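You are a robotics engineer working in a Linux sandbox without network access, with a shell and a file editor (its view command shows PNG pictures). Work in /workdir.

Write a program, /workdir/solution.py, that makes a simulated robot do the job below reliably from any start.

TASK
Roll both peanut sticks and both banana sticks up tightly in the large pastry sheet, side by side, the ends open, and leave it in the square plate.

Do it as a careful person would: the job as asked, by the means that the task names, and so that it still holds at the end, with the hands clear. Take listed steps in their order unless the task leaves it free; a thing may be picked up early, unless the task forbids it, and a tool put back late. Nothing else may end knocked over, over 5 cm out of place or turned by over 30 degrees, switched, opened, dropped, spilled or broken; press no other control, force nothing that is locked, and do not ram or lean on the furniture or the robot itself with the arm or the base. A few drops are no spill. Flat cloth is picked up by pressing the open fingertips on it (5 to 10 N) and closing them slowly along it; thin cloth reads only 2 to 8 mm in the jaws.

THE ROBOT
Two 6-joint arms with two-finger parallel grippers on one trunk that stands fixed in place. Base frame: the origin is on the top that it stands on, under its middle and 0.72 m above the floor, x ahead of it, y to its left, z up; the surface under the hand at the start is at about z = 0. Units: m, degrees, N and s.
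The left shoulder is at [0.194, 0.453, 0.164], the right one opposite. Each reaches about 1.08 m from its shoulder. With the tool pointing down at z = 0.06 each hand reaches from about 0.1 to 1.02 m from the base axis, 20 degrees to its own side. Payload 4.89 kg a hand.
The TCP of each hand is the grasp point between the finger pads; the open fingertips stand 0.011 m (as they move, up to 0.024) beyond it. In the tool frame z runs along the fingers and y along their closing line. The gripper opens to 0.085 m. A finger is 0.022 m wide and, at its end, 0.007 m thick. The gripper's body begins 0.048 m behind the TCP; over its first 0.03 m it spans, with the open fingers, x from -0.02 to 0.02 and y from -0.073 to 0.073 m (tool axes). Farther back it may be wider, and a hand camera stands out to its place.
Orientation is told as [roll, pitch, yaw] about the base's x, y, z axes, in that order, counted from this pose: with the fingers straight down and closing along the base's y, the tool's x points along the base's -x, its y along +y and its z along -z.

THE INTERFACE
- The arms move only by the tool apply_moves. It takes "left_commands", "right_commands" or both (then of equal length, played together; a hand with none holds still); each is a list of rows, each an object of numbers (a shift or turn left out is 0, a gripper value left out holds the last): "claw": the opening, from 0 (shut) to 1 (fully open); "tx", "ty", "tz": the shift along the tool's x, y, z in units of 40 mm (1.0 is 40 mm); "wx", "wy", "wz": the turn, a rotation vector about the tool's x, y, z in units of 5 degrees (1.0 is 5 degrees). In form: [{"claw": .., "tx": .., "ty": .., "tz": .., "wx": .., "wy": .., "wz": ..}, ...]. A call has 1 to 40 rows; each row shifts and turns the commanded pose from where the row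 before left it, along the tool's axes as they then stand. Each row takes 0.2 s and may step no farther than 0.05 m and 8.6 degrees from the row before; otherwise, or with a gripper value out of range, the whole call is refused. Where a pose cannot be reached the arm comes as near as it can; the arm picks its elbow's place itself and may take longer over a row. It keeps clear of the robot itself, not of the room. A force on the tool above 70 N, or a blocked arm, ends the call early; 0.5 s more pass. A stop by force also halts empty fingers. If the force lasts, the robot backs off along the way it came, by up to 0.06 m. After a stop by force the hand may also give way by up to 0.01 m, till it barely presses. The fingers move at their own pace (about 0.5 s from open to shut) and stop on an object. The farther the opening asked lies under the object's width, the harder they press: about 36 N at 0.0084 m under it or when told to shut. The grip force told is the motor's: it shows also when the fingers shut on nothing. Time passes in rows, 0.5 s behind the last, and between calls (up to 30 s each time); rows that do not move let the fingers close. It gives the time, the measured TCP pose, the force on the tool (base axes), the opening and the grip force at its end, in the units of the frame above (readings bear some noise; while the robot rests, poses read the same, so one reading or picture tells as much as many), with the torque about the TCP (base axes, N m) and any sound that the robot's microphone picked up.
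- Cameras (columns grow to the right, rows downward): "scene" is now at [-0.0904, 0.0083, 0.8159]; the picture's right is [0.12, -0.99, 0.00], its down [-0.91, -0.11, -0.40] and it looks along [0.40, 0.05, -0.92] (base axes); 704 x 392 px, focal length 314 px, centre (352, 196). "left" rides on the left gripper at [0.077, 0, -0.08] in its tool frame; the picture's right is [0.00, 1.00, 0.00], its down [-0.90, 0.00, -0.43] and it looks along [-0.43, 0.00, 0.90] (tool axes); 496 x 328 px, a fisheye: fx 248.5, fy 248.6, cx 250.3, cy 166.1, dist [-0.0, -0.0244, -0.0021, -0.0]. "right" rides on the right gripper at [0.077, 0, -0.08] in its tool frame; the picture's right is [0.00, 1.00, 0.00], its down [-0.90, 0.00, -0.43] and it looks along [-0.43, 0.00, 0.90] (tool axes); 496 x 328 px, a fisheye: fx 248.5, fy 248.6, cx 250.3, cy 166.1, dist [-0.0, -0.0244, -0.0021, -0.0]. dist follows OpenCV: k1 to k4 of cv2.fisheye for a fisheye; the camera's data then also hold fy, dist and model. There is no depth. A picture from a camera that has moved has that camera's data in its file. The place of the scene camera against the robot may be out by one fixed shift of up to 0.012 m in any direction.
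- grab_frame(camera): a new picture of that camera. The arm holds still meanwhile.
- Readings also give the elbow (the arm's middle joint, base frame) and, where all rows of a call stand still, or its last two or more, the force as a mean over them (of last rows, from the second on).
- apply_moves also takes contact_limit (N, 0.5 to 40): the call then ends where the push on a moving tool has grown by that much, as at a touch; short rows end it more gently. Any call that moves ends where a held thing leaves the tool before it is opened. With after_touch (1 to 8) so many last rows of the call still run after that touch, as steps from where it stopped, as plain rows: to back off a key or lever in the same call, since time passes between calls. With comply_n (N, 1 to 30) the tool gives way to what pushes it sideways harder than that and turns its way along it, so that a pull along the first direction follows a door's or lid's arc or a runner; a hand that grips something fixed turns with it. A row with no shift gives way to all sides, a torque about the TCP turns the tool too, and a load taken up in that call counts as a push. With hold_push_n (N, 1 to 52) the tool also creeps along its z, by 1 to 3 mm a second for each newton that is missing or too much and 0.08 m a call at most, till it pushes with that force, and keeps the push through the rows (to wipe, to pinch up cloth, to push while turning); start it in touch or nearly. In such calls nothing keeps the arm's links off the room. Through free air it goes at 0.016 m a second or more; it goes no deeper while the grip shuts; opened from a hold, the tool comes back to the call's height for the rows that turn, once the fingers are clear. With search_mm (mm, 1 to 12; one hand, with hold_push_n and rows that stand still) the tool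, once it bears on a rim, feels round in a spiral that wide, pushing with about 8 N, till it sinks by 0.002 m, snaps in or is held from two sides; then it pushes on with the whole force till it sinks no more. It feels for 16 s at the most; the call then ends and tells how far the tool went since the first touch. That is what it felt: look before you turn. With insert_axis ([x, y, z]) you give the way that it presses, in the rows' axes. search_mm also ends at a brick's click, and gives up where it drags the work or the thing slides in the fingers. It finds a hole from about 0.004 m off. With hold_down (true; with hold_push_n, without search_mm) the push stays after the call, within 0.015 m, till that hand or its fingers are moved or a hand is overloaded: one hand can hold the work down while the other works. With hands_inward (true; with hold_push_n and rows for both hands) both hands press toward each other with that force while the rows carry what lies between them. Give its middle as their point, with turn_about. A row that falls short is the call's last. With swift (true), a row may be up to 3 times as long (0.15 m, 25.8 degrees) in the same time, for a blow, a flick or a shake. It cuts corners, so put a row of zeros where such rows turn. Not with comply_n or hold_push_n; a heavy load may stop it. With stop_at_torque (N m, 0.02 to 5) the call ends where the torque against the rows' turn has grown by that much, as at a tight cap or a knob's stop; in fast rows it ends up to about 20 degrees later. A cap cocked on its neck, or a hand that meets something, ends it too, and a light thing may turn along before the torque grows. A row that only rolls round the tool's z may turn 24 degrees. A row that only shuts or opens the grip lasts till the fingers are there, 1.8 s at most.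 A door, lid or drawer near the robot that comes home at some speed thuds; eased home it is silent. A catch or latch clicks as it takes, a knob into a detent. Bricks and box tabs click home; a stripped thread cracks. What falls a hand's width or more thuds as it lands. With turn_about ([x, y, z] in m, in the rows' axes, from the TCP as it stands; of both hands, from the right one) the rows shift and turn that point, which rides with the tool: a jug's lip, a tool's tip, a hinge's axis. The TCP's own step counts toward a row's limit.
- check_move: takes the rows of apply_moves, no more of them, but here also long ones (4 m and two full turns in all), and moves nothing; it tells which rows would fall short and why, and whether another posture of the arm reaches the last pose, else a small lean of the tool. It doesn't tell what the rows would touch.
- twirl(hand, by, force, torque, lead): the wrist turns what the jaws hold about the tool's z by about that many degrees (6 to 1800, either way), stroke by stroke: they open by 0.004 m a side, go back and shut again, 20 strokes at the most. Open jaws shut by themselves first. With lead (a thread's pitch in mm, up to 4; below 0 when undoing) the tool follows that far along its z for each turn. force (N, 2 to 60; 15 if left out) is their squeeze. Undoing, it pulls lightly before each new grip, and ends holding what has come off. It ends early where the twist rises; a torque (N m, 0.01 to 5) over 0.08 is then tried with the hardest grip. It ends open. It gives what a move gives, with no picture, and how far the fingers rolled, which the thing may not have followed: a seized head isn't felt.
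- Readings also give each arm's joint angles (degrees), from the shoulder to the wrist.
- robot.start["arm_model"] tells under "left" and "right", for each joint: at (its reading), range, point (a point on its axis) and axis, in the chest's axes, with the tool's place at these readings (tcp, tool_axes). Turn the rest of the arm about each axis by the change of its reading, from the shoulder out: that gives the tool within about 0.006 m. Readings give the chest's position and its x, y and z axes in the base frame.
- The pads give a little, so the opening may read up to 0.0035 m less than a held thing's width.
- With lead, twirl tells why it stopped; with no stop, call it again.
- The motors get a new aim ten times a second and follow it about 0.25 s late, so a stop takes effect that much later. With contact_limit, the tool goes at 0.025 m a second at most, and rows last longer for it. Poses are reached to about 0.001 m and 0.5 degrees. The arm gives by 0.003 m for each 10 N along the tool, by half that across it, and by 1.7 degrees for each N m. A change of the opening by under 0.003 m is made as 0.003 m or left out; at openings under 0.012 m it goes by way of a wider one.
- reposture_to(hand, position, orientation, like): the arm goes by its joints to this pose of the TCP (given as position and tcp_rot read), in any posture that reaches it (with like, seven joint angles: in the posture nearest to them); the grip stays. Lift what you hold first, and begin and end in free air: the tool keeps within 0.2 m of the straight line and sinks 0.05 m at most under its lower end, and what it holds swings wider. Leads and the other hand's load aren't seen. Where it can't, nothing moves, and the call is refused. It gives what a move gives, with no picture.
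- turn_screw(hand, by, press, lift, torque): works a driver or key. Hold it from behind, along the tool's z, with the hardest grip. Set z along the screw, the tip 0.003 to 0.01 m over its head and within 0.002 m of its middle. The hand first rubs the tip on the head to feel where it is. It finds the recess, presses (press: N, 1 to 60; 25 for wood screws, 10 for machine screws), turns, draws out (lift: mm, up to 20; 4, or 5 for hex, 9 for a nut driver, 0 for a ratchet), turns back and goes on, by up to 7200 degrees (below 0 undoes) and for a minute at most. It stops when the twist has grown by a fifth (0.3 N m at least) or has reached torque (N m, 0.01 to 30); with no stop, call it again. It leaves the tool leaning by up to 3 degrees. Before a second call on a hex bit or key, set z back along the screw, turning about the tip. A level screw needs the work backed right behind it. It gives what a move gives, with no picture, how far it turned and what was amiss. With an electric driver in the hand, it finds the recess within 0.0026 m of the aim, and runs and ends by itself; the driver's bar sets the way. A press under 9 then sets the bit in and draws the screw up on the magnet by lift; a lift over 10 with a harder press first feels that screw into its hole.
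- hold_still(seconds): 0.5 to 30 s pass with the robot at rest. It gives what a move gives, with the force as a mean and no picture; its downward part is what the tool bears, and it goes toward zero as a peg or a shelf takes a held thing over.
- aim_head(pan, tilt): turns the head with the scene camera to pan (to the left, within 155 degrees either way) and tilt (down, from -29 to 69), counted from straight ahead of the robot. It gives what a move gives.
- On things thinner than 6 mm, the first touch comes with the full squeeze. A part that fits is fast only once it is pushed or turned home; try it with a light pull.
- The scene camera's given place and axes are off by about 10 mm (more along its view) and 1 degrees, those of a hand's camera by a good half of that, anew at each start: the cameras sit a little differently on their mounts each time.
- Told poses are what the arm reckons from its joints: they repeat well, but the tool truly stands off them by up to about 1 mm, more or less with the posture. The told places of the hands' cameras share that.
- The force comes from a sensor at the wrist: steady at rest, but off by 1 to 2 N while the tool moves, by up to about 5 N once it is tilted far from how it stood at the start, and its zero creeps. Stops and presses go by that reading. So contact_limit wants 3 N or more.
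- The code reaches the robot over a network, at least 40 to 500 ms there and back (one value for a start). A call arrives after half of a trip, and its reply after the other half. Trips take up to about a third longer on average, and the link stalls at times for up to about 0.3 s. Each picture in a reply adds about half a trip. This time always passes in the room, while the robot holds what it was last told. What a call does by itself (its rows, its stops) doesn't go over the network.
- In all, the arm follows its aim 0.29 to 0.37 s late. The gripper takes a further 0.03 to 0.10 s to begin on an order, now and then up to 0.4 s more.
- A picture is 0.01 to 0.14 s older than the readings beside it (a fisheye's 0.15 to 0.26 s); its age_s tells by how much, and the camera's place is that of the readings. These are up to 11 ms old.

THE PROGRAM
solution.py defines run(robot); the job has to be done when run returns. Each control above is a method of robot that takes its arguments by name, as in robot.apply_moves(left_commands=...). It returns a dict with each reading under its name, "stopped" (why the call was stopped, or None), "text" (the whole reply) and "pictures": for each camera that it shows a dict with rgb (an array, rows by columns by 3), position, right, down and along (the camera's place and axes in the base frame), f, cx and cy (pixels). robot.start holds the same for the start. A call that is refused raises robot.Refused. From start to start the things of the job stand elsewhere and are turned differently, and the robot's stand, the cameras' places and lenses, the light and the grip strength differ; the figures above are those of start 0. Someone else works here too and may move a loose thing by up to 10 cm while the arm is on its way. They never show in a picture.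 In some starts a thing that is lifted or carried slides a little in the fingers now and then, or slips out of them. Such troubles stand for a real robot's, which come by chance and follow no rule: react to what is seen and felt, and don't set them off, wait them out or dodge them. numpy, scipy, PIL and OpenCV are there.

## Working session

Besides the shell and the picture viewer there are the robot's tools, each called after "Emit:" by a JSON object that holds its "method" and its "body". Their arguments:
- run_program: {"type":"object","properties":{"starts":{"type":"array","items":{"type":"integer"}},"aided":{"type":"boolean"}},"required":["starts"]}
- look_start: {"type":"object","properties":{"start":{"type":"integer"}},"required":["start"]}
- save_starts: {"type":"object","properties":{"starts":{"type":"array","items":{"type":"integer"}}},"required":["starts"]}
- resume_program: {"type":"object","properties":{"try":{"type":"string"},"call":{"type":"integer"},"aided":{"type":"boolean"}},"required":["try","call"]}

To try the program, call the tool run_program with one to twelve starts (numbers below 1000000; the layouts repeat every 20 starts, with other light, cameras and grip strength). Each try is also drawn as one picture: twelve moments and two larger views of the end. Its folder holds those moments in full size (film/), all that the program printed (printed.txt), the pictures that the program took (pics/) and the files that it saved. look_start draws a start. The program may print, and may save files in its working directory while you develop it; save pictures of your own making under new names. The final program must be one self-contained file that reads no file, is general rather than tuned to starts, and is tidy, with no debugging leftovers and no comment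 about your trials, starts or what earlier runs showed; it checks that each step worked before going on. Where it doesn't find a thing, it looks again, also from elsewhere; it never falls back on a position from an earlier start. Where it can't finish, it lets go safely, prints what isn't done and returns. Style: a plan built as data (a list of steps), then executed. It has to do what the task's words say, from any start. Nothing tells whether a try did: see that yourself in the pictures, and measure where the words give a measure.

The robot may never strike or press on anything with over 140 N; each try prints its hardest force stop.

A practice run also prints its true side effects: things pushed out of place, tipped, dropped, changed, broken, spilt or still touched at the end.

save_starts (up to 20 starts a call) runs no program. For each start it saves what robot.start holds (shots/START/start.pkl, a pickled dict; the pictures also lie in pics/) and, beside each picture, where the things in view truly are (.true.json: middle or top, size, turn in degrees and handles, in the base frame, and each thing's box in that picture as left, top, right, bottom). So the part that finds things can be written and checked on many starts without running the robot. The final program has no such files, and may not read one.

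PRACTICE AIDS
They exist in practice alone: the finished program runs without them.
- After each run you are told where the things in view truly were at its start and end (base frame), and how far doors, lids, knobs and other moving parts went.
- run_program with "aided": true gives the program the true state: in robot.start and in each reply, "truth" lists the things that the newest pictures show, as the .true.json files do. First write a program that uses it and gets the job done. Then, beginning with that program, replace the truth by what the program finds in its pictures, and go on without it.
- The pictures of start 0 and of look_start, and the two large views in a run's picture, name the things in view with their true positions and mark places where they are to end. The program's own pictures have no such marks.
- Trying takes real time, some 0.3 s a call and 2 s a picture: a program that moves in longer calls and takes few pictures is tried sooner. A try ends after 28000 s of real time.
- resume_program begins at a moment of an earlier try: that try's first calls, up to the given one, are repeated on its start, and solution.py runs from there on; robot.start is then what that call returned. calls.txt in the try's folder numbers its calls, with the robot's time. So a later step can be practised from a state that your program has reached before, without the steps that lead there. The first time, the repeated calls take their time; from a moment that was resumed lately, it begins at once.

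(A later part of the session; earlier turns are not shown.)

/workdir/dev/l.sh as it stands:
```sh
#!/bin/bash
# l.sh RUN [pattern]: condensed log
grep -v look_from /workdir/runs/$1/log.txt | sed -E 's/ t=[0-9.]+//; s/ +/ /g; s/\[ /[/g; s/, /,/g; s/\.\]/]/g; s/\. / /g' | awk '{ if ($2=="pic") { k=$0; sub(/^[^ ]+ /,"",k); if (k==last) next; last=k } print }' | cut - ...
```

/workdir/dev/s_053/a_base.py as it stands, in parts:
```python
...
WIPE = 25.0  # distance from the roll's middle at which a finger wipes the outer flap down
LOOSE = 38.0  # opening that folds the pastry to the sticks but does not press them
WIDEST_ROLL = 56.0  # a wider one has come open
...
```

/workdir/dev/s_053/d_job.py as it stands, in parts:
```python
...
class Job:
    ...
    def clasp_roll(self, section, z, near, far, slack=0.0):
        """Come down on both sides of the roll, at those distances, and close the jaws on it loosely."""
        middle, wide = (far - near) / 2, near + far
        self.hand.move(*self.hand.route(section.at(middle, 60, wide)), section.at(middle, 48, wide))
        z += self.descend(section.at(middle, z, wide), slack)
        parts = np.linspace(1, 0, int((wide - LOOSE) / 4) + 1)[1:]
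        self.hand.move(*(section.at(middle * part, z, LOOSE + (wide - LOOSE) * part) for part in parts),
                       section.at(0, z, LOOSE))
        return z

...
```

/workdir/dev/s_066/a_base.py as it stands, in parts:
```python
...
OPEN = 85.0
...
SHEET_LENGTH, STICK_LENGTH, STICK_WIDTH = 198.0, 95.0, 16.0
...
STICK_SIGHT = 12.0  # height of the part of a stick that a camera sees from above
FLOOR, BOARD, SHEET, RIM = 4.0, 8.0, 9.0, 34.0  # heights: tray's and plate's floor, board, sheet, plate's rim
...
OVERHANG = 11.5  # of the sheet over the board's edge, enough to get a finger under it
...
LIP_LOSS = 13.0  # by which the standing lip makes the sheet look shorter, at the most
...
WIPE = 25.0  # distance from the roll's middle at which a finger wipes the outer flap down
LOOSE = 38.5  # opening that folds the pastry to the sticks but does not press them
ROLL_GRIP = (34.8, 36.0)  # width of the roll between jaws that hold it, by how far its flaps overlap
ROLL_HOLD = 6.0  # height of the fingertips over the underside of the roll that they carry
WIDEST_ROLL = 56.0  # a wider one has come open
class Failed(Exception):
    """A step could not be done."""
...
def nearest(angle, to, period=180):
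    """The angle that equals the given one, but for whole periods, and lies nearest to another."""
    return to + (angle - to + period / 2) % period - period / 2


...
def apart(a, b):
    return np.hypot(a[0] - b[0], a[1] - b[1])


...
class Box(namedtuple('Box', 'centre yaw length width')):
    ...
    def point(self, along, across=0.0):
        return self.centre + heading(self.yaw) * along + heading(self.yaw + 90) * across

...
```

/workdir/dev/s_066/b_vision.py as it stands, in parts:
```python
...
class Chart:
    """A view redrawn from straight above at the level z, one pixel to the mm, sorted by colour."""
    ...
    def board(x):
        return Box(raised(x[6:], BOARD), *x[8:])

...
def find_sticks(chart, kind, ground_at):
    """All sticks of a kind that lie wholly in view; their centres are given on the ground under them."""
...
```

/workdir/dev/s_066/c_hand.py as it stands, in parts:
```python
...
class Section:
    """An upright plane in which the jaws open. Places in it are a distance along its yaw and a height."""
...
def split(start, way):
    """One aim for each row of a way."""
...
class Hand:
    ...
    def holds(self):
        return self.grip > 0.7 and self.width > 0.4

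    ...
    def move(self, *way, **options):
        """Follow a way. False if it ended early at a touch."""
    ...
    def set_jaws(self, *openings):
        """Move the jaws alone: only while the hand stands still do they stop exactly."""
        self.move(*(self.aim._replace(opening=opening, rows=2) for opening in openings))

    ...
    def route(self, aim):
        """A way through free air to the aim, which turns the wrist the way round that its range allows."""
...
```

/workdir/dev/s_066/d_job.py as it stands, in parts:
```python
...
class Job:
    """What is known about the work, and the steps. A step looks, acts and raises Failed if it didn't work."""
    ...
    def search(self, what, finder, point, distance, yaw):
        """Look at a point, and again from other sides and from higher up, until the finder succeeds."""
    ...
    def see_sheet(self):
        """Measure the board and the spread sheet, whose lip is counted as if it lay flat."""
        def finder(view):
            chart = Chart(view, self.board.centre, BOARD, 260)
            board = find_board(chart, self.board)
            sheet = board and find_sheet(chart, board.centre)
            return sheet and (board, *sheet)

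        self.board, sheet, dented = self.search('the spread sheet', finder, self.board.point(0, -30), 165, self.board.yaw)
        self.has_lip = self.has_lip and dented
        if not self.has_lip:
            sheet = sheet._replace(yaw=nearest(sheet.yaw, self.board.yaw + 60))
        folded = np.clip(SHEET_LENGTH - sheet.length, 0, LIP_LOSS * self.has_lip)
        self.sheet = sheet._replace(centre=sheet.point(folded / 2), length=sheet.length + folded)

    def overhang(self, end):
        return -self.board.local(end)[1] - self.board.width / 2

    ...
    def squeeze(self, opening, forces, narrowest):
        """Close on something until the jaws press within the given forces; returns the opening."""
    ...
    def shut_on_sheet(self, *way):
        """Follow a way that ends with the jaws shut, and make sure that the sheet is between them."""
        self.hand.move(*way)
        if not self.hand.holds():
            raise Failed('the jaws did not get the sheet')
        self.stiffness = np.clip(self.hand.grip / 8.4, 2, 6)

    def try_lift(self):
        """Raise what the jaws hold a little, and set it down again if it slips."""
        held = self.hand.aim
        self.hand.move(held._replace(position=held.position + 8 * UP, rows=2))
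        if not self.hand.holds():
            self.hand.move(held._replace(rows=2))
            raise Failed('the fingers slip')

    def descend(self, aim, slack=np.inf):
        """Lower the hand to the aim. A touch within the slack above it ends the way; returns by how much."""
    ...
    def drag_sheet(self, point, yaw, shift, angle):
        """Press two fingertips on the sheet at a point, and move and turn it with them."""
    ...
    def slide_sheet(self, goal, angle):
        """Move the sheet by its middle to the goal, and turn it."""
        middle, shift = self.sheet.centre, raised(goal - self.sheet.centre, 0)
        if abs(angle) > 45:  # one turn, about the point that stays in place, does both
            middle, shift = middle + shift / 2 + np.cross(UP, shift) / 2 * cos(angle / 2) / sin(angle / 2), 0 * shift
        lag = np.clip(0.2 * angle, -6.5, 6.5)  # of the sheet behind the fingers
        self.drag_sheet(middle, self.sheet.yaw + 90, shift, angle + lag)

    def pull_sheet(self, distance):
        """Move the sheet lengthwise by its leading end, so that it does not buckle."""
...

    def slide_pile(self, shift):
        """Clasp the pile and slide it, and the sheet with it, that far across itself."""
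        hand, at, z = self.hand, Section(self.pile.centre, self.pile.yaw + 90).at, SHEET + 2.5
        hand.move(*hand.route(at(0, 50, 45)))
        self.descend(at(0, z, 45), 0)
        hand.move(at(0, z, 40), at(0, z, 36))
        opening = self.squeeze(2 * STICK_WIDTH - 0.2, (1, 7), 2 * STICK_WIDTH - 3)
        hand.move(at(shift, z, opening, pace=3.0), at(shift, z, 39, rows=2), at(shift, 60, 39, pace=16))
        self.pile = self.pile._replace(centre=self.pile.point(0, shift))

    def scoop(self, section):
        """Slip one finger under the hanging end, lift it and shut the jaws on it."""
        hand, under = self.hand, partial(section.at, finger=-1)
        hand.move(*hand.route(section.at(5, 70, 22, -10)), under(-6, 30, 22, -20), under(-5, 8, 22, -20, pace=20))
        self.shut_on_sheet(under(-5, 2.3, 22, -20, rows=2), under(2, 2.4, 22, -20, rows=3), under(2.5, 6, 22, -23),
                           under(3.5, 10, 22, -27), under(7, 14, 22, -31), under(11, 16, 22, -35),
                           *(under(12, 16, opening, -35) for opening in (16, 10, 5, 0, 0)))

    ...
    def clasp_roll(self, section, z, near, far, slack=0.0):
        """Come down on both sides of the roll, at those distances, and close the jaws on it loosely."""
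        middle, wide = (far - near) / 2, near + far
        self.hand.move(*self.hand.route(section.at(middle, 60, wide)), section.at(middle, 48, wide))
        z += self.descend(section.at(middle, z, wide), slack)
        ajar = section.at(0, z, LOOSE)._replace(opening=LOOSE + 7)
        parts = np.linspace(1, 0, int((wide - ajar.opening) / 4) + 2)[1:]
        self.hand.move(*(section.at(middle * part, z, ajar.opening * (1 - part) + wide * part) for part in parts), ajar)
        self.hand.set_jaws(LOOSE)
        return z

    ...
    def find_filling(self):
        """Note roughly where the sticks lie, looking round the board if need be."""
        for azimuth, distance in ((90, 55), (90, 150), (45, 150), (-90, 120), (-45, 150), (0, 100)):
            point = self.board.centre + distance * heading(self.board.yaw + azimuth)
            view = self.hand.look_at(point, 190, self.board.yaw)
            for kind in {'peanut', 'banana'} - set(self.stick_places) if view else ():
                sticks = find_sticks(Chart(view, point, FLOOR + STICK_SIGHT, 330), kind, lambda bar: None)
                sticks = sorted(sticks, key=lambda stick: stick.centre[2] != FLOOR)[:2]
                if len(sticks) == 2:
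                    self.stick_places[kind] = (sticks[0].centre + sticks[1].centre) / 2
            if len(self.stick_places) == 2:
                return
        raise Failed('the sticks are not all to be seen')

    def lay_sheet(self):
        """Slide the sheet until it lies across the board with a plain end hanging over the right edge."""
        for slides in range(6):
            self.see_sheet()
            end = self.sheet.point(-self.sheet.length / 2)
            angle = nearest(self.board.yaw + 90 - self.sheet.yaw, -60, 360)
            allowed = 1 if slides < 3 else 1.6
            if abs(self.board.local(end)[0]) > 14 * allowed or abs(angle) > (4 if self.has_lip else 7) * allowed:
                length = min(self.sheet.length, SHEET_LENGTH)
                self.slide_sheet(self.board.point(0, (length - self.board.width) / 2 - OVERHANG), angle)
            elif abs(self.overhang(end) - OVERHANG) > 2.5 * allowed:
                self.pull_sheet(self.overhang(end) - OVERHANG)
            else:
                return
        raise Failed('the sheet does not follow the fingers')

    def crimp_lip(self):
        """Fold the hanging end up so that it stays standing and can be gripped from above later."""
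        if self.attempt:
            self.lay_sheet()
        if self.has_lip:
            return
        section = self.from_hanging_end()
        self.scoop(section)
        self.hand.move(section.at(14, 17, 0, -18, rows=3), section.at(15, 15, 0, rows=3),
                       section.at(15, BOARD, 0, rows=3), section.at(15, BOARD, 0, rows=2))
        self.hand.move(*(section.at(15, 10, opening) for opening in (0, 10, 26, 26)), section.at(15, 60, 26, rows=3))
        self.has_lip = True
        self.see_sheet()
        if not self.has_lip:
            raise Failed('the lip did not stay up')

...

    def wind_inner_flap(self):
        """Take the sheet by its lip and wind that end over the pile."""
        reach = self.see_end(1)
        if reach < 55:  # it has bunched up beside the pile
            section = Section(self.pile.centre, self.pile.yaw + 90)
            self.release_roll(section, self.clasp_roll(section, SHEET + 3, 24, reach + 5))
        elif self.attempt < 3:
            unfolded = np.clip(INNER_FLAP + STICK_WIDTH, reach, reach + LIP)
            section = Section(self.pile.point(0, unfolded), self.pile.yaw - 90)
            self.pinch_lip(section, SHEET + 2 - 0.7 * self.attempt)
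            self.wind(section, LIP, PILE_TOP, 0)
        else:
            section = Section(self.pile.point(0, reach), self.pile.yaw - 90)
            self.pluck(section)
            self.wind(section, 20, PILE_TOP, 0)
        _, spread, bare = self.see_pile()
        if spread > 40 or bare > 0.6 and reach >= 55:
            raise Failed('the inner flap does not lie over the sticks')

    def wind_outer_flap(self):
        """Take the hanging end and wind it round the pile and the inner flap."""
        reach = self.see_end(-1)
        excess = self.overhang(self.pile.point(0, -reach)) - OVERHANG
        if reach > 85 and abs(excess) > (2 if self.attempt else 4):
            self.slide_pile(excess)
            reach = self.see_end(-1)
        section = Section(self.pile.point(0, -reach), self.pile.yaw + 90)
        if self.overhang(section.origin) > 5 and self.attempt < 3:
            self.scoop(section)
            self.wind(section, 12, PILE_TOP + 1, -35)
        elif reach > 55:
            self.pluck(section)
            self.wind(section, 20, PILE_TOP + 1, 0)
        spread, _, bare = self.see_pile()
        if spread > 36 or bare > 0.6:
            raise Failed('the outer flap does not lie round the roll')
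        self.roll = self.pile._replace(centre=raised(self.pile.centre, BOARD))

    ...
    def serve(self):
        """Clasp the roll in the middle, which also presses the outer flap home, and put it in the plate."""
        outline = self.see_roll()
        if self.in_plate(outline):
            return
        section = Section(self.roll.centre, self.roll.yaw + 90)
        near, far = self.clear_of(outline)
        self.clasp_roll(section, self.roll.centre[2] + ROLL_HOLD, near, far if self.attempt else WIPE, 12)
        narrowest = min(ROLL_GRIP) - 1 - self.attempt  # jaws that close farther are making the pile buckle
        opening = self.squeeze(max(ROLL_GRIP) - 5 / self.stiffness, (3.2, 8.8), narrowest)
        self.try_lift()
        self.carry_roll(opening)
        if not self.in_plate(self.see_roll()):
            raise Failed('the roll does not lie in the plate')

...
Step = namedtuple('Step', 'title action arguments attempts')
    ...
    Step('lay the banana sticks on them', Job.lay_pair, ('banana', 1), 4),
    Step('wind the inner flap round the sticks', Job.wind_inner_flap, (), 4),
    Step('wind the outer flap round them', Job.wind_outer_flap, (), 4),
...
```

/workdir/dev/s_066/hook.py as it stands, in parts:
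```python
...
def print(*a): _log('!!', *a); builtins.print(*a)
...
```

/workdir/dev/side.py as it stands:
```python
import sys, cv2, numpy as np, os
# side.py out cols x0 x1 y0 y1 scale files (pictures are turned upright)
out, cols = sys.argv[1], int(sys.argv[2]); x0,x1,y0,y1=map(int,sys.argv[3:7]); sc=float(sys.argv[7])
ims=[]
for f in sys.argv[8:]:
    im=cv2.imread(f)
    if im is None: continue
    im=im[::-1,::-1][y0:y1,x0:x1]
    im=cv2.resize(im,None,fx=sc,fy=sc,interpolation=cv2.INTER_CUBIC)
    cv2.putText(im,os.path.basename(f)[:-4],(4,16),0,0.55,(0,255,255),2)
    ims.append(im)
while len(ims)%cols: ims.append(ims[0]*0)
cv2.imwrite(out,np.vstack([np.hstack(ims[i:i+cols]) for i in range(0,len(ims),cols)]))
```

```bash
cd /workdir && cat dev/tz.py; python3 dev/tz.py runs/067_start500 runs/067_start511 runs/067_start606 | cut -c1-400; dev/l.sh 053_start503 190 | sed -n '/lay the banana/,/wind the outer/p' | head -50
```

```text
import sys, glob, pickle, re, numpy as np
for d in sys.argv[1:]:
    o = []
    for f in sorted(glob.glob(d + '/v*.pkl')):
        if not re.search('lay_pair|wind|press|close|serve|clasp', f): continue
        T = pickle.load(open(f, 'rb'))[3]
        if not T: continue
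        T = T.get('things') if isinstance(T, dict) else T
        P = [t for t in T if t['name'] == 'peanut stick' and t['centre'][2] > 0.0145]; B = [t for t in T if t['name'] == 'banana stick' and t['centre'][2] > 0.0145]
        gap = lambda S: f"{np.linalg.norm(np.subtract(S[0]['centre'], S[1]['centre'])) * 1000:.0f}" if len(S) == 2 else '-'
        if P or B: o.append(f.split('/')[-1][5:11] + ' ' + ','.join(f"{t['centre'][2] * 1000:.0f}" for t in P + B) + f' g{gap(P)}/{gap(B)}')
    if o: print(d[5:], ' | '.join(o[:7]))
067_start500 lay_pa 17,17 g16/- | lay_pa 17,17 g16/- | lay_pa 16,16,33,33 g16/16 | wind_i 16,16,33,33 g16/16 | wind_i 17,17,33,33 g17/17
067_start511 lay_pa 17,17 g17/- | lay_pa 17,17 g17/- | lay_pa 16,16,33,33 g17/16 | wind_i 16,16,33,33 g17/16 | wind_i 18,17,33,17 g17/34
067_start606 lay_pa 17,17 g17/- | lay_pa 17,17 g17/- | lay_pa 16,16,33,33 g17/16 | wind_i 16,16,33,33 g17/16 | wind_i 17,17,33,33 g17/16 | wind_o 17,17,33,33 g17/16 | wind_o 17,17,33,33 g17/16
== lay the banana sticks on them call 71
 seen a banana stick [B(241.9,152.3,4 y2.7 91.6x15.5) B(239.9,193.0,4 y2.8 91.7x15.4)]
[76] shift_sticks l5 p=[239.9 173 48.5] r=[0.0,20.4,2.9] F=[-0.6,1.2,0.5] w=66.0 g=0.1 
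[77] descend l5 p=[239.6 173.1 26.6] r=[0.0,20.3,2.9] F=[-1.4,0.2,-0.3] w=66.0 g=0.0 
[78] shift_sticks l8 p=[241.7 172.8 31.8] r=[0.0,20.3,2.9] F=[-0.5,0.3,-0.3] w=34.5 g=0.0 
[79] squeeze l3 p=[241.8 172.7 32.8] r=[0.0,20.2,2.9] F=[-0.7,0.2,-0.3] w=31.2 g=3.0 
[80] shift_sticks l14 p=[251.5 -7 54.2] r=[0.0,20.3,1.8] F=[-1.3,-0.1,-0.1] w=31.2 g=3.1 
[81] shift_sticks l7 p=[251.7 -7 102.5] r=[0.0,20.3,1.8] F=[-0.8,-0.1,-0.9] w=38.0 g=0.1 
 seen a banana stick [B(245.5,1.0,25 y0.4 98.7x18.9) B(247.3,-18.9,25 y-0.3 94.9x21.6)]
== press the sticks together call 84
[85] clasp_pile l2 p=[251.1 -7.1 71 ] r=[0.1,-0.1,1.7] F=[-0.6,-0.8,-0.2] w=44.9 g=0.1 
[86] descend l8 p=[251.2 -6.9 33.6] r=[0.2,-0.1,1.7] F=[-1.5,-0.9,-0.2] w=44.9 g=0.0 
[87] clasp_pile l2 p=[251.5 -7.3 35.4] r=[0.1,-0.1,1.7] F=[-0.5,-0.2,0.4] w=36.0 g=0.1 
[88] squeeze l3 p=[250.7 -6.7 35 ] r=[0.1,-0.2,1.7] F=[0.4,-0.5,1.9] w=32.8 g=2.3 
[89] clasp_pile l7 p=[250.7 -6.8 82.5] r=[0.0,0.0,1.7] F=[0.4,-0.6,-0.3] w=39.6 g=0.0 
== wind the inner flap round the sticks call 89
 seen the sheet's end 88.19
[93] pinch_lip l11 p=[248.6 70.6 36.3] r=[0.1,0.1,1.7] F=[-0.9,-0.5,0.0] w=0.0 g=29.6 
[95] wind l15 p=[252 -43.6 57 ] r=[59.8,0.0,1.5] F=[0.0,-0.9,0.0] w=0.0 g=29.3 
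[96] wind l12 p=[251.2 -31.9 100 ] r=[-0.1,-0.2,2.0] F=[-0.3,-1.1,0.5] w=14.0 g=0.1 
 seen the pastry [92.21 78.56 1.00]
!! Could not wind the inner flap round the sticks: the inner flap does not lie over the sticks.
[100] let_go l4 p=[262.5 -5.9 148.2] r=[-0.3,-0.2,2.0] F=[-0.5,-1.2,-0.2] w=85.2 g=0.0 
 seen the sheet's end 88.07
[104] pinch_lip l11 p=[247.9 71.9 35.8] r=[0.0,0.3,1.5] F=[-0.9,0.0,0.0] w=0.0 g=29.3 
[106] wind l15 p=[252.2 -43.1 57.7] r=[60.2,0.2,1.4] F=[0.2,-0.7,-0.6] w=0.0 g=29.4 
[107] wind l12 p=[251.3 -32.2 100.4] r=[0.0,0.3,1.4] F=[-0.3,-0.6,-0.3] w=14.4 g=0.0 
 seen the pastry [92.30 78.56 1.00]
!! Could not wind the inner flap round the sticks: the inner flap does not lie over the sticks.
[111] let_go l4 p=[263.2 -6.7 148.6] r=[0.2,-0.1,2.0] F=[-0.6,-1.1,-0.3] w=85.2 g=0.0 
 seen the sheet's end 87.94
[115] pinch_lip l11 p=[247.9 71.5 35.1] r=[0.3,-0.1,2.0] F=[0.0,-0.1,0.2] w=0.0 g=29.9 
[117] wind l15 p=[252.5 -43.4 56.5] r=[60.3,-0.1,1.7] F=[0.1,0.0,-0.4] w=0.0 g=30.3 
[118] wind l12 p=[250.9 -32.5 99.7] r=[-0.4,-0.3,2.1] F=[-0.8,-0.9,0.2] w=14.0 g=0.2 
 seen the pastry [92.27 77.96 1.00]
!! Could not wind the inner flap round the sticks: the inner flap does not lie over the sticks.
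[122] let_go l4 p=[261.9 -6.7 148.5] r=[-0.2,-0.1,2.2] F=[0.0,-0.8,-0.4] w=85.2 g=0.0 
 seen the sheet's end 88.04
[126] pluck l6 p=[248.7 66.8 32.3] r=[-4.0,0.0,1.6] F=[-0.4,-1.1,0.5] w=40.4 g=0.0 
[127] pluck l4 p=[249 55 32] r=[-3.9,0.0,1.7] F=[-0.2,0.3,0.3] w=40.4 g=0.1 
[128] pluck l8 p=[249.4 60.2 33.5] r=[-0.1,0.1,1.7] F=[-0.3,-1.7,0.1] w=2.0 g=30.3 
[130] wind l15 p=[250.8 -31.1 61.7] r=[60.0,0.1,1.6] F=[0.5,-0.8,-0.2] w=2.0 g=30.2 
[131] wind l12 p=[250.5 -20.7 99.8] r=[0.0,-0.2,1.8] F=[-0.2,-0.9,-0.3] w=14.0 g=0.2 
 seen the pastry [89.55 19.47 0.06]
== wind the outer flap round them call 134
```

```bash
cd /workdir && for r in runs/046_* runs/050_* runs/053_* runs/066_* runs/067_*; do [ -f $r/log.txt ] || continue; python3 - "$r" <<'E'
import sys,re
t=open(sys.argv[1]+'/log.txt').read()
i=t.find('== wind the inner'); j=t.find('== wind the outer')
k=t.find('== lay the peanut')
sh=re.findall(r'seen the spread sheet \[B\([^)]*\) B\([^)]* ([\d.]+)x[\d.]+\)',t[:k])
o=[]
for l in t[i:j if j>0 else None].split('\n'):
    if l.startswith('!!'): o.append('!!'); continue
    m=re.match(r"\s+seen the sheet's end ([\d.]+)",l)
    if m: o.append('end'+m[1][:4])
    m=re.match(r"\s+seen the pastry (.*)",l)
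    if m: o.append(re.sub(r'(\d\d)\.\d+',r'\1',m[1]))
    m=re.match(r'\[\d+\] (\w+) .* p=\[(.*?)\].* w=([\d.]+) g=([\d.]+)',l)
    if m and m[1] in('pinch_lip','pluck') and float(m[4])>5: o.append(f"{m[1][:3]} z{m[2].split()[2]} w{m[3]}")
print(sys.argv[1][5:].replace('_start','_'),'L',*sh[-3:],'|',' '.join(o))
E
done
```

```text
046_15 L 189.6 187.9 189.0 | pin z35.8 w1.2 [94 23 0.00]
046_301 L 185.1 185.5 186.1 | pin z35.7 w1.1 [92 23 0.01]
046_305 L 188.6 188.9 188.9 | pin z34.4 w1.1 [95 23 0.00]
046_306 L 189.8 190.1 190.7 | pin z35.5 w1.2 [98 25 0.19]
046_309 L 190.0 191.6 191.0 | pin z35. w1.1 [96 25 0.19]
046_310 L 184.1 184.2 185.7 | pin z35. w1.1 [92 25 0.00]
046_312 L 189.0 186.5 187.0 | pin z35.9 w1.3 [94 22 0.00]
046_4 L 189.0 189.0 189.2 | pin z35.9 w1.2 [95 22 0.00]
050_402 L 187.8 179.0 181.0 | end76.0 pin z34.8 w1.2 [89 24 0.00]
050_408 L 187.9 188.4 188.2 | end74.9 pin z35.9 w1.1 [95 23 0.02]
050_416 L 185.5 179.6 180.8 | end74.3 pin z35.5 w1.2 [87 24 0.00]
050_417 L 190.2 191.1 190.1 | end76.6 pin z34.8 w1.0 [95 24 0.00]
050_422 L 189.8 190.6 190.5 | end74.9 pin z35.9 w1.7 [95 23 0.00]
050_435 L 189.5 189.3 188.8 | end75.6 pin z34.9 w1.1 [95 75 0.91] !! end82.2 pin z35.2 w1.1 [95 75 0.97] !! end81.1 pin z35.2 w1.1 [95 38 0.93] !! end40.9 [95 30 1.00]
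053_500 L 190.6 188.9 188.1 | end81.0 pin z35.7 w0.0 [92 75 1.00] !! end80.9 pin z35.3 w0.9 [92 20 0.00]
053_501 L 190.4 189.8 190.2 | end81.1 pin z35. w1.2 [91 22 0.00]
053_503 L 194.2 194.0 193.1 | end88.1 pin z36.3 w0.0 [92 78 1.00] !! end88.0 pin z35.8 w0.0 [92 78 1.00] !! end87.9 pin z35.1 w0.0 [92 77 1.00] !! end88.0 plu z33.5 w2.0 [89 19 0.06]
053_504 L 187.1 185.9 186.0 | end78.0 pin z36.2 w1.3 [93 19 0.00]
053_505 L 188.3 187.9 187.7 | end79.7 pin z35.2 w1.3 [90 21 0.00]
053_507 L 189.5 187.4 186.7 | end78.9 pin z35.2 w1.2 [90 21 0.00]
053_508 L 188.6 190.5 188.9 | end78.8 pin z35.5 w1.2 [91 22 0.02]
053_509 L 189.1 189.8 189.3 | end80.2 pin z35.7 w1.2 [91 23 0.00]
053_510 L 185.1 185.4 184.9 | end76.3 pin z35.7 w1.2 [92 23 0.00]
053_511 L 189.1 190.0 189.9 | end81.0 pin z36. w1.1 [90 23 0.00]
053_513 L 189.4 189.7 190.3 | end81.9 pin z34.7 w1.0 [90 22 0.00]
053_514 L 188.5 192.7 193.8 | end84.9 pin z34.9 w1.0 [91 20 0.00]
066_500 L 187.9 185.2 185.5 | end74.3 pin z36. w1.5 [92 73 0.99] !! end77.3 pin z34.2 w0.0 !! end78.0 pin z34. w0.0 !! end76.3 plu z34.1 w13.9 [91 65 0.99] !! !!
066_503 L 189.2 188.5 189.0 | end80.8 pin z35.4 w1.2 [91 22 0.00]
066_511 L 188.5 187.0 187.0 | end78.0 pin z35.3 w1.1 [91 80 0.99] !! end88.0 [91 29 0.04]
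066_514 L 188.9 188.9 189.9 | end81.9 pin z35.6 w1.0 [91 22 0.00]
066_602 L 190.1 188.4 186.3 | end77.0 pin z35.6 w1.3 [89 20 0.00]
066_606 L 189.8 180.5 181.6 | end90.6 pin z34.7 w0.0 !! end85.8 pin z34.7 w0.0 !! end80.8 pin z33.9 w1.6 [77 23 0.00]
066_612 L 190.6 176.3 177.2 | end77.0 pin z35.2 w1.3 [85 29 0.00]
066_615 L 188.7 188.2 189.0 | end80.2 pin z35.4 w1.1 [91 19 0.00]
066_616 L 188.3 183.8 184.2 | end76.6 pin z34.8 w1.3 [92 20 0.00]
066_617 L 188.5 188.4 187.0 | end79.0 pin z35.6 w1.2 [91 21 0.00]
066_618 L 187.7 187.0 186.9 | end79.4 pin z35.4 w1.2 [91 20 0.00]
066_619 L 188.0 187.7 187.6 | end79.2 pin z35.1 w1.1 [91 21 0.00]
067_500 L 171.1 176.2 175.6 | end77.3 [84 20 0.00]
067_511 L 189.0 184.6 184.6 | end76.0 [91 22 0.00]
067_514 L 189.5 189.1 188.9 | 
067_606 L 185.7 188.7 188.1 | end78.8 [92 31 0.18]
067_612 L 191.9 191.1 191.1 | end82.0 !! end20.0 [92 21 0.00]
067_617 L 190.1 190.0 187.8 | end79.5 [90 22 0.00]
```

```bash
cd /workdir && f=(); for r in 066_start612 066_start606 067_start500 050_start402 053_start503 066_start618; do f+=($(ls runs/$r/v*lay_sheet.png | tail -2)); done; python3 dev/side.py /tmp/a.png 4 100 420 20 260 1.5 "${f[@]}"; for r in 066_start612 066_start606 067_start500; do dev/l.sh $r 150 | sed -n '/crimp a lip/,/lay the peanut/p' | grep -E 'seen|drag|==|!!'; done
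```

```text
== crimp a lip into the hanging end call 30
 seen the spread sheet [B(268.6,2.2,8 y-0.8 204.6x199.7) B(269.7,-5.0,8 y274.0 190.0x122.5) True]
== turn the sheet round call 37
 seen the spread sheet [B(268.7,2.1,8 y-0.8 204.6x199.7) B(269.8,-5.3,8 y274.1 190.6x122.9) True]
[41] drag_sheet l7 p=[270 -10 29.8] r=[0.0,-0.4,4.2] F=[-0.7,0.8,6.0] w=50.6 g=0.9 
[42] drag_sheet l24 p=[270 -10.4 29.8] r=[0.1,0.0,173.3] F=[-0.8,0.5,6.6] w=50.6 g=0.9 
[43] drag_sheet l3 p=[269.1 -8.9 67.1] r=[0.1,0.1,172.5] F=[0.5,-0.3,-0.5] w=49.9 g=0.1 
 seen the spread sheet [B(268.6,2.0,8 y-0.9 204.6x199.7) B(278.4,-19.9,8 y101.1 176.3x122.5) True]
[47] drag_sheet l7 p=[277.7 -13.7 29.8] r=[0.0,-0.1,11.1] F=[-0.7,1.3,5.0] w=50.6 g=0.3 
[48] drag_sheet l6 p=[270.6 -15.5 30 ] r=[0.0,-0.3,-3.0] F=[3.2,-1.4,4.4] w=50.6 g=1.0 
[49] drag_sheet l3 p=[266.6 -14 67.3] r=[0.1,0.1,-3.5] F=[-0.1,-0.4,-0.6] w=50.6 g=0.0 
 seen the spread sheet [B(269.0,2.1,8 y-0.8 204.6x199.7) B(270.7,-20.6,8 y88.7 177.2x121.0) True]
== lay the peanut sticks on the sheet call 52
== crimp a lip into the hanging end call 30
 seen the spread sheet [B(243.6,4.8,8 y-8.2 202.5x198.9) B(242.0,-5.0,8 y263.4 189.9x122.5) True]
== turn the sheet round call 37
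 seen the spread sheet [B(243.7,4.7,8 y-8.1 202.5x198.9) B(242.1,-5.0,8 y263.5 189.8x122.4) True]
[41] drag_sheet l7 p=[241.7 -7.8 29.8] r=[0.2,-0.1,-6.5] F=[-0.8,0.7,4.8] w=50.4 g=0.6 
[42] drag_sheet l24 p=[242.2 -8.3 29.9] r=[-0.1,0.1,165.6] F=[1.1,-1.1,3.7] w=50.4 g=0.9 
[43] drag_sheet l3 p=[242 -8.1 68.4] r=[0.0,0.1,165.5] F=[0.1,-0.1,0.1] w=50.4 g=0.0 
 seen the spread sheet [B(243.5,4.5,8 y-8.1 202.5x198.9) B(263.2,-9.5,8 y107.8 180.5x126.6) True]
[47] drag_sheet l8 p=[261.6 -3 29.9] r=[0.0,-0.1,17.4] F=[-0.7,1.4,6.3] w=50.4 g=0.5 
[48] drag_sheet l9 p=[243.1 -9.9 29.8] r=[0.1,-0.2,-13.1] F=[4.0,1.4,5.5] w=50.8 g=0.8 
[49] drag_sheet l3 p=[240.4 -8.7 67.5] r=[-0.3,0.3,-13.6] F=[0.2,-0.7,-0.2] w=50.4 g=0.0 
 seen the spread sheet [B(243.7,4.9,8 y-8.1 202.5x198.9) B(240.4,-13.8,8 y82.4 181.6x121.1) False]
== lay the peanut sticks on the sheet call 52
== crimp a lip into the hanging end call 30
 seen the spread sheet [B(181.2,61.3,8 y6.7 204.6x201.1) B(182.1,55.8,8 y279.7 194.3x123.9) False]
!! Could not crimp a lip into the hanging end: the lip did not stay up.
 seen the spread sheet [B(181.3,61.2,8 y6.6 204.6x201.1) B(182.1,55.6,8 y279.6 193.9x123.3) False]
 seen the spread sheet [B(180.9,61.4,8 y6.6 204.6x201.1) B(181.8,55.2,8 y279.7 192.8x123.2) True]
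 seen the spread sheet [B(181.1,61.1,8 y6.6 204.6x201.1) B(181.9,53.8,8 y280.1 191.6x123.6) True]
 seen the spread sheet [B(181.3,61.2,8 y6.6 204.6x201.1) B(183.5,51.4,8 y279.5 189.5x123.8) True]
 seen the spread sheet [B(181.1,61.2,8 y6.6 204.6x201.1) B(183.6,49.8,8 y279.7 189.2x123.8) True]
 seen the spread sheet [B(181.4,61.2,8 y6.6 204.6x201.1) B(183.9,47.3,8 y279.5 189.1x123.1) True]
 seen the spread sheet [B(181.1,61.0,8 y6.7 204.6x201.1) B(182.3,55.9,8 y280.1 171.1x123.9) True]
== turn the sheet round call 78
 seen the spread sheet [B(181.1,61.0,8 y6.6 204.6x201.1) B(182.3,55.8,8 y280.0 171.1x123.9) True]
 seen the spread sheet [B(181.3,61.2,8 y6.6 204.6x201.1) B(183.2,33.5,8 y109.1 176.2x123.8) True]
 seen the spread sheet [B(181.0,61.1,8 y6.7 204.6x201.1) B(183.1,36.1,8 y98.7 175.6x123.5) True]
== lay the peanut sticks on the sheet call 93
```

View /tmp/a.png

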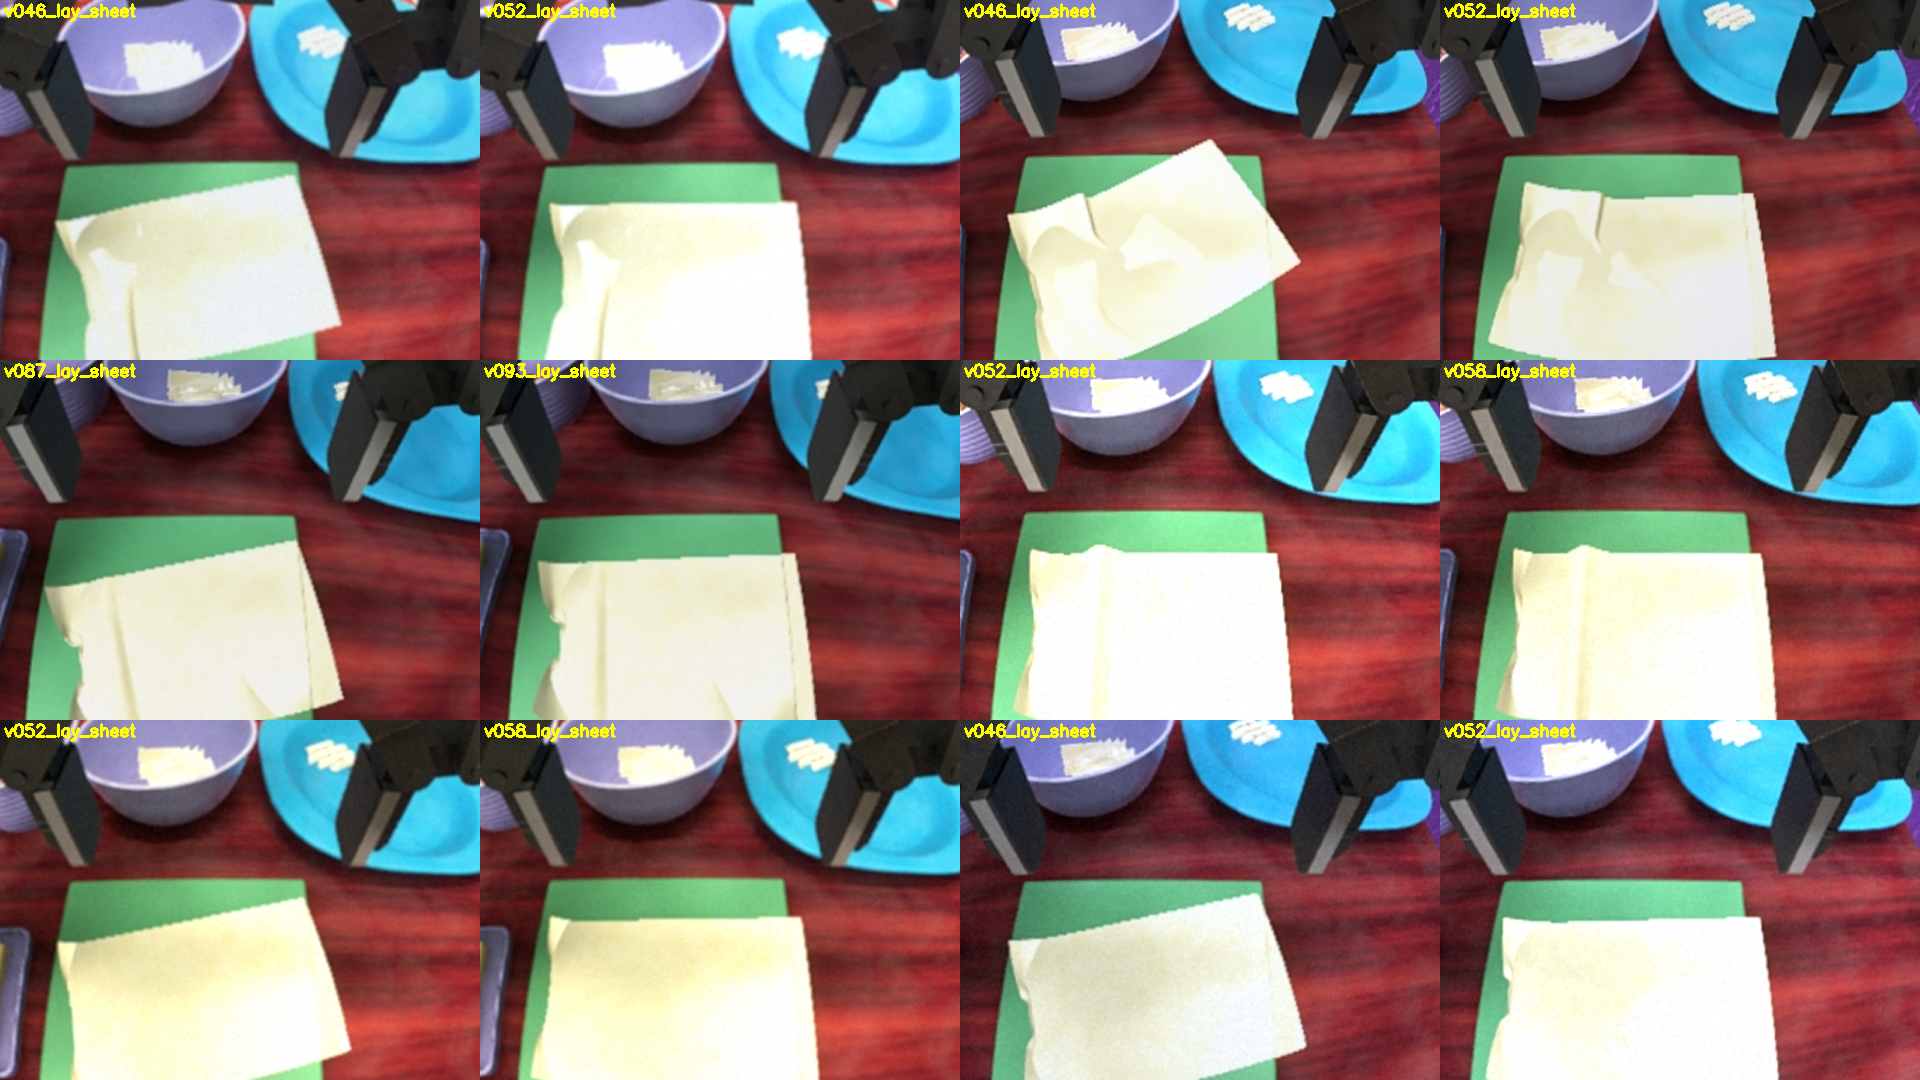

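```bash
cd /workdir && python3 - <<'E'
import re
p='dev/s/d_job.py'; s=open(p).read()
def rep(a,b,n=1):
    global s
    assert s.count(a)==n,(a,s.count(a)); s=s.replace(a,b)
rep('''        """Measure the board and the spread sheet, whose lip is counted as if it lay flat."""''',
    '''        """Measure the board and the spread sheet, whose lip is counted as if it lay flat. True if a lip shows."""''')
rep('''        self.board, sheet, dented = self.search('the spread sheet', finder, self.board.point(0, -30), 165, self.board.yaw)
        self.has_lip = self.has_lip and dented
        if not self.has_lip:
            sheet = sheet._replace(yaw=nearest(sheet.yaw, self.board.yaw + 60))
        folded = np.clip(SHEET_LENGTH - sheet.length, 0, LIP_LOSS * self.has_lip)
        self.sheet = sheet._replace(centre=sheet.point(folded / 2), length=sheet.length + folded)
''','''        self.board, sheet, dented = self.search('the sheet', finder, self.board.point(0, -30), 165, self.board.yaw)
        if not (self.has_lip and dented):
            sheet = sheet._replace(yaw=nearest(sheet.yaw, self.sheet.yaw if self.has_lip else self.board.yaw + 60))
        folded = np.clip(SHEET_LENGTH - sheet.length, 0, LIP_LOSS * self.has_lip)
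        self.sheet = sheet._replace(centre=sheet.point(folded / 2), length=sheet.length + folded)
        return dented
''')
rep('''        self.drag_sheet(middle, self.sheet.yaw + 90, shift, angle + lag)
''','''        self.drag_sheet(middle, self.sheet.yaw + 90, shift, angle + lag)
        self.sheet = self.sheet._replace(yaw=self.sheet.yaw + angle)
''')
a=s.index('    def slide_pile'); b=s.index('    def scoop')
s=s[:a]+'''    def smooth_sheet(self):
        """Stretch ripples out: one fingertip holds the sheet's middle and the other pulls toward the lip."""
        hand, span = self.hand, 60
        section = Section(self.sheet.point(self.sheet.length / 2 - LIP_LOSS - 17 - span), self.sheet.yaw)
        tips = partial(section.at, 0, finger=-1)
        openings = np.arange(span, min(OPEN, span + SHEET_LENGTH - self.sheet.length + 9), 4)
        hand.move(*hand.route(tips(SHEET + 45, span)), tips(SHEET + 5, span, pace=25), tips(SHEET - 1.7, span, rows=2))
        hand.move(*(tips(SHEET - 1.7, opening, rows=2) for opening in openings), hold_push_n=6)
        hand.move(tips(SHEET + 40, openings[-1], pace=20))

'''+s[b:]
rep('''        if not self.hand.holds():
            raise Failed('the jaws did not get the sheet')
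''','''        if not self.hand.holds() or self.hand.width > 6:
            raise Failed('the jaws did not get the sheet')
''')
rep('''        ajar = section.at(0, z, LOOSE)._replace(opening=LOOSE + 7)
        parts = np.linspace(1, 0, int((wide - ajar.opening) / 4) + 2)[1:]
        self.hand.move(*(section.at(middle * part, z, ajar.opening * (1 - part) + wide * part) for part in parts), ajar)
        self.hand.set_jaws(LOOSE)
''','''        parts = np.linspace(1, 0, int((wide - LOOSE) / 4) + 1)[1:]
        self.hand.move(*(section.at(middle * part, z, LOOSE + (wide - LOOSE) * part) for part in parts),
                       section.at(0, z, LOOSE))
''')
a=s.index('            for kind in {\'peanut\', \'banana\'} - set'); b=s.index('    def lay_sheet')
s=s[:a]+'''            for kind in ('banana', 'peanut') if view else ():
                near = self.stick_places.get('banana', point)  # loose peanuts elsewhere can look like a stick
                sticks = find_sticks(Chart(view, point, FLOOR + STICK_SIGHT, 330), kind, lambda bar: None)
                sticks = [stick for stick in sticks if kind == 'banana' or apart(stick.centre, near) < 150 + 100 * self.attempt]
                sticks.sort(key=lambda stick: (stick.centre[2] != FLOOR, apart(stick.centre, near)))
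                if len(sticks) >= 2:
                    self.stick_places.setdefault(kind, (sticks[0].centre + sticks[1].centre) / 2)
                if kind not in self.stick_places:
                    break
            if len(self.stick_places) == 2:
                return
        raise Failed('the sticks are not all to be seen')

'''+s[b:]
rep('''        for slides in range(6):
            self.see_sheet()
''','''        smoothings = 2 * self.has_lip
        for slides in range(8):
            self.see_sheet()
''')
rep('''            allowed = 1 if slides < 3 else 1.6
''','''            allowed = 1 if slides < 3 else 1.6
''')
rep('''            elif abs(self.overhang(end) - OVERHANG) > 2.5 * allowed:
''','''            elif smoothings and self.sheet.length < SHEET_LENGTH - 1.5:
                smoothings -= 1
                self.smooth_sheet()
            elif abs(self.overhang(end) - OVERHANG) > 2.5 * allowed:
''')
rep('''        self.has_lip = True
        self.see_sheet()
        if not self.has_lip:
''','''        self.has_lip = self.see_sheet()
        self.sheet = self.sheet._replace(yaw=self.sheet.yaw + 180)
        if not self.has_lip:
''')
rep('''    def wind_inner_flap(self):''','''    def press_pile(self, shift=0.0):
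        """Press the pile together from both sides, and slide it, and the sheet with it, that far across itself."""
        hand, at, z = self.hand, Section(self.pile.centre, self.pile.yaw + 90).at, SHEET + 2.5
        opening = 2 * STICK_WIDTH - 0.6
        hand.move(*hand.route(at(0, 50, 45)))
        self.descend(at(0, z, 45), 0)
        hand.move(at(0, z, 40), at(0, z, 36))
        hand.move(at(0, z, opening, rows=3))
        width = hand.width
        hand.move(at(shift, z, opening, pace=3.0), at(shift, z, 39, rows=2), at(shift, 60, 39, pace=16))
        self.pile = self.pile._replace(centre=self.pile.point(0, shift))
        if abs(width - 2 * STICK_WIDTH) > 3.5:
            raise Failed('the sticks do not lie close together')

    def wind_inner_flap(self):''')
rep('self.slide_pile(excess)','self.press_pile(excess)')
rep('        elif self.attempt < 3:\n            unfolded','        elif self.attempt < 2:\n            unfolded')
rep('''        self.clasp_roll(section, self.roll.centre[2] + ROLL_HOLD, near, far if self.attempt else WIPE, 12)
        narrowest = min(ROLL_GRIP) - 1 - self.attempt  # jaws that close farther are making the pile buckle
        opening = self.squeeze(max(ROLL_GRIP) - 5 / self.stiffness, (3.2, 8.8), narrowest)
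        self.try_lift()
''','''        z = self.clasp_roll(section, self.roll.centre[2] + ROLL_HOLD, near, far if self.attempt else WIPE, 12)
        opening = NARROWEST_ROLL - 4 / self.stiffness
        self.hand.move(section.at(0, z, opening, rows=3))
        self.try_lift()
''')
rep('''    Step('wind the inner flap round the sticks', Job.wind_inner_flap, (), 4),''','''    Step('press the sticks together', Job.press_pile, (), 2),
    Step('wind the inner flap round the sticks', Job.wind_inner_flap, (), 5),''')
open(p,'w').write(s)
p='dev/s/a_base.py'; s=open(p).read()
rep('''LOOSE = 38.5 ''','''LOOSE = 38.0 ''')
rep('''ROLL_GRIP = (34.8, 36.0)  # width of the roll between jaws that hold it, by how far its flaps overlap
ROLL_HOLD = 6.0 ''','''NARROWEST_ROLL = 32.6  # its width between the jaws should the two columns of sticks slip into each other
ROLL_HOLD = 4.0 ''')
open(p,'w').write(s)
E
cat > dev/s/x5.py <<'E'
_i3 = Job.__init__
def _init3(self, robot):
    _i3(self, robot); self.sheet = self.sheet._replace(yaw=self.sheet.yaw + 180)
Job.__init__ = _init3
E
python3 dev/r.py 066_start606 49 x5.py
```

```text
1275 ../../solution.py
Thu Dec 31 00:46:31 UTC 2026
('turn the sheet round', 37)
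```

Emit:
{"method": "resume_program", "body": {"try": "066_start606", "call": 49, "aided": true}}

```text
start 606: the program ran to its end; ended at 250 s after 109 calls; force stops 0; side effects: bananastick broken; picture: runs/070_start606/film.png
truly, at the start (base frame, m): plate top [0.48, -0.201, 0.004], turned 90.0 degrees; large pastry sheet middle [0.244, 0.005, 0.008], its own corners [[0.154, 0.081, 0.008], [0.137, -0.043, 0.008], [0.333, -0.071, 0.008], [0.35, 0.053, 0.008]], 100% lying open; peanut stick middle [0.243, 0.294, 0.012], turned 0.0 degrees; peanut stick middle [0.243, 0.253, 0.012], turned 0.0 degrees; banana stick middle [0.243, 0.212, 0.012], turned 0.0 degrees; banana stick middle [0.243, 0.171, 0.012], turned 0.0 degrees; wide bowl middle [0.462, 0.023, 0.041], turned 90.0 degrees; pastry wrapper middle [0.498, 0.038, 0.01], its own corners [[0.517, 0.018, 0.02], [0.508, 0.061, 0.027], [0.481, 0.057, 0.004], [0.481, 0.012, 0.004]], 93% lying open; pastry wrapper middle [0.462, 0.014, 0.01], its own corners [[0.491, 0.004, 0.012], [0.475, 0.04, 0.008], [0.436, 0.027, 0.006], [0.453, -0.016, 0.01]], 100% lying open; pastry wrapper middle [0.469, 0.016, 0.01], its own corners [[0.505, 0.012, 0.014], [0.477, 0.047, 0.006], [0.435, 0.021, 0.006], [0.457, -0.016, 0.01]], 100% lying open; pastry wrapper middle [0.483, 0.01, 0.011], its own corners [[0.51, -0.009, 0.022], [0.496, 0.035, 0.009], [0.455, 0.027, 0.008], [0.466, -0.011, 0.01]], 100% lying open; pastry wrapper middle [0.462, 0.018, 0.009], its own corners [[0.487, 0.001, 0.011], [0.484, 0.044, 0.006], [0.439, 0.032, 0.006], [0.437, -0.007, 0.006]], 100% lying open; pastry wrapper middle [0.48, 0.016, 0.009], its own corners [[0.514, -0.002, 0.023], [0.493, 0.041, 0.008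], [0.448, 0.034, 0.006], [0.462, -0.008, 0.008]], 100% lying open; pastry wrapper middle [0.484, 0.023, 0.008], its own corners [[0.517, 0.007, 0.022], [0.499, 0.046, 0.011], [0.452, 0.038, 0.006], [0.464, -0.001, 0.008]], 100% lying open; pastry wrapper middle [0.481, 0.027, 0.007], its own corners [[0.516, 0.016, 0.02], [0.495, 0.056, 0.012], [0.445, 0.035, 0.005], [0.463, 0.0, 0.008]], 100% lying open; pastry wrapper middle [0.466, 0.003, 0.009], its own corners [[0.494, -0.014, 0.015], [0.487, 0.025, 0.008], [0.439, 0.019, 0.005], [0.443, -0.019, 0.01]], 100% lying open
truly, at the end (base frame, m): plate top [0.48, -0.201, 0.004], turned 90.0 degrees; large pastry sheet middle [0.239, -0.018, 0.016], its own corners [[0.272, -0.03, 0.043], [0.191, 0.003, 0.048], [0.17, -0.07, 0.009], [0.285, -0.089, 0.012]], 47% lying open; peanut stick middle [0.241, -0.001, 0.017], turned -7.0 degrees; peanut stick middle [0.24, -0.017, 0.017], turned -7.0 degrees; banana stick middle [0.241, -0.016, 0.034], turned -8.0 degrees; banana stick middle [0.235, -0.058, 0.017], turned -7.0 degrees; rolling board middle [0.244, 0.009, 0.004], turned -98.0 degrees; wide bowl middle [0.462, 0.023, 0.041], turned 90.0 degrees; pastry wrapper middle [0.48, 0.016, 0.009], its own corners [[0.514, -0.002, 0.023], [0.493, 0.041, 0.008], [0.448, 0.034, 0.006], [0.462, -0.008, 0.008]], 100% lying open; pastry wrapper middle [0.483, 0.01, 0.011], its own corners [[0.51, -0.009, 0.022], [0.496, 0.035, 0.009], [0.455, 0.027, 0.008], [0.466, -0.011, 0.01]], 100% lying open; pastry wrapper middle [0.484, 0.023, 0.008], its own corners [[0.517, 0.007, 0.022], [0.499, 0.046, 0.011], [0.452, 0.038, 0.006], [0.464, -0.001, 0.008]], 100% lying open; square plate middle [0.48, -0.201, 0.018], turned 90.0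 degrees; filling tray middle [0.243, 0.232, 0.006], turned -90.0 degrees; peanut roll middle [0.514, -0.165, 0.009], turned 123.0 degrees; peanut roll middle [0.521, -0.154, 0.009], turned 123.0 degrees; peanut roll middle [0.53, -0.147, 0.009], turned 123.0 degrees
Could not wind the inner flap round the sticks: the jaws did not get the sheet.
Could not wind the inner flap round the sticks: the jaws did not get the sheet.
Could not wind the outer flap round them: something is in the way of the fingers.
Could not wind the outer flap round them: the jaws did not get the sheet.
Could not wind the outer flap round them: the jaws did not get the sheet.
Could not wind the outer flap round them: the jaws did not get the sheet.
Not done: wind the outer flap round them; close the roll on both sides; tighten the roll; find room in the plate; put the roll in the plate; leave the roll tightly closed.
```

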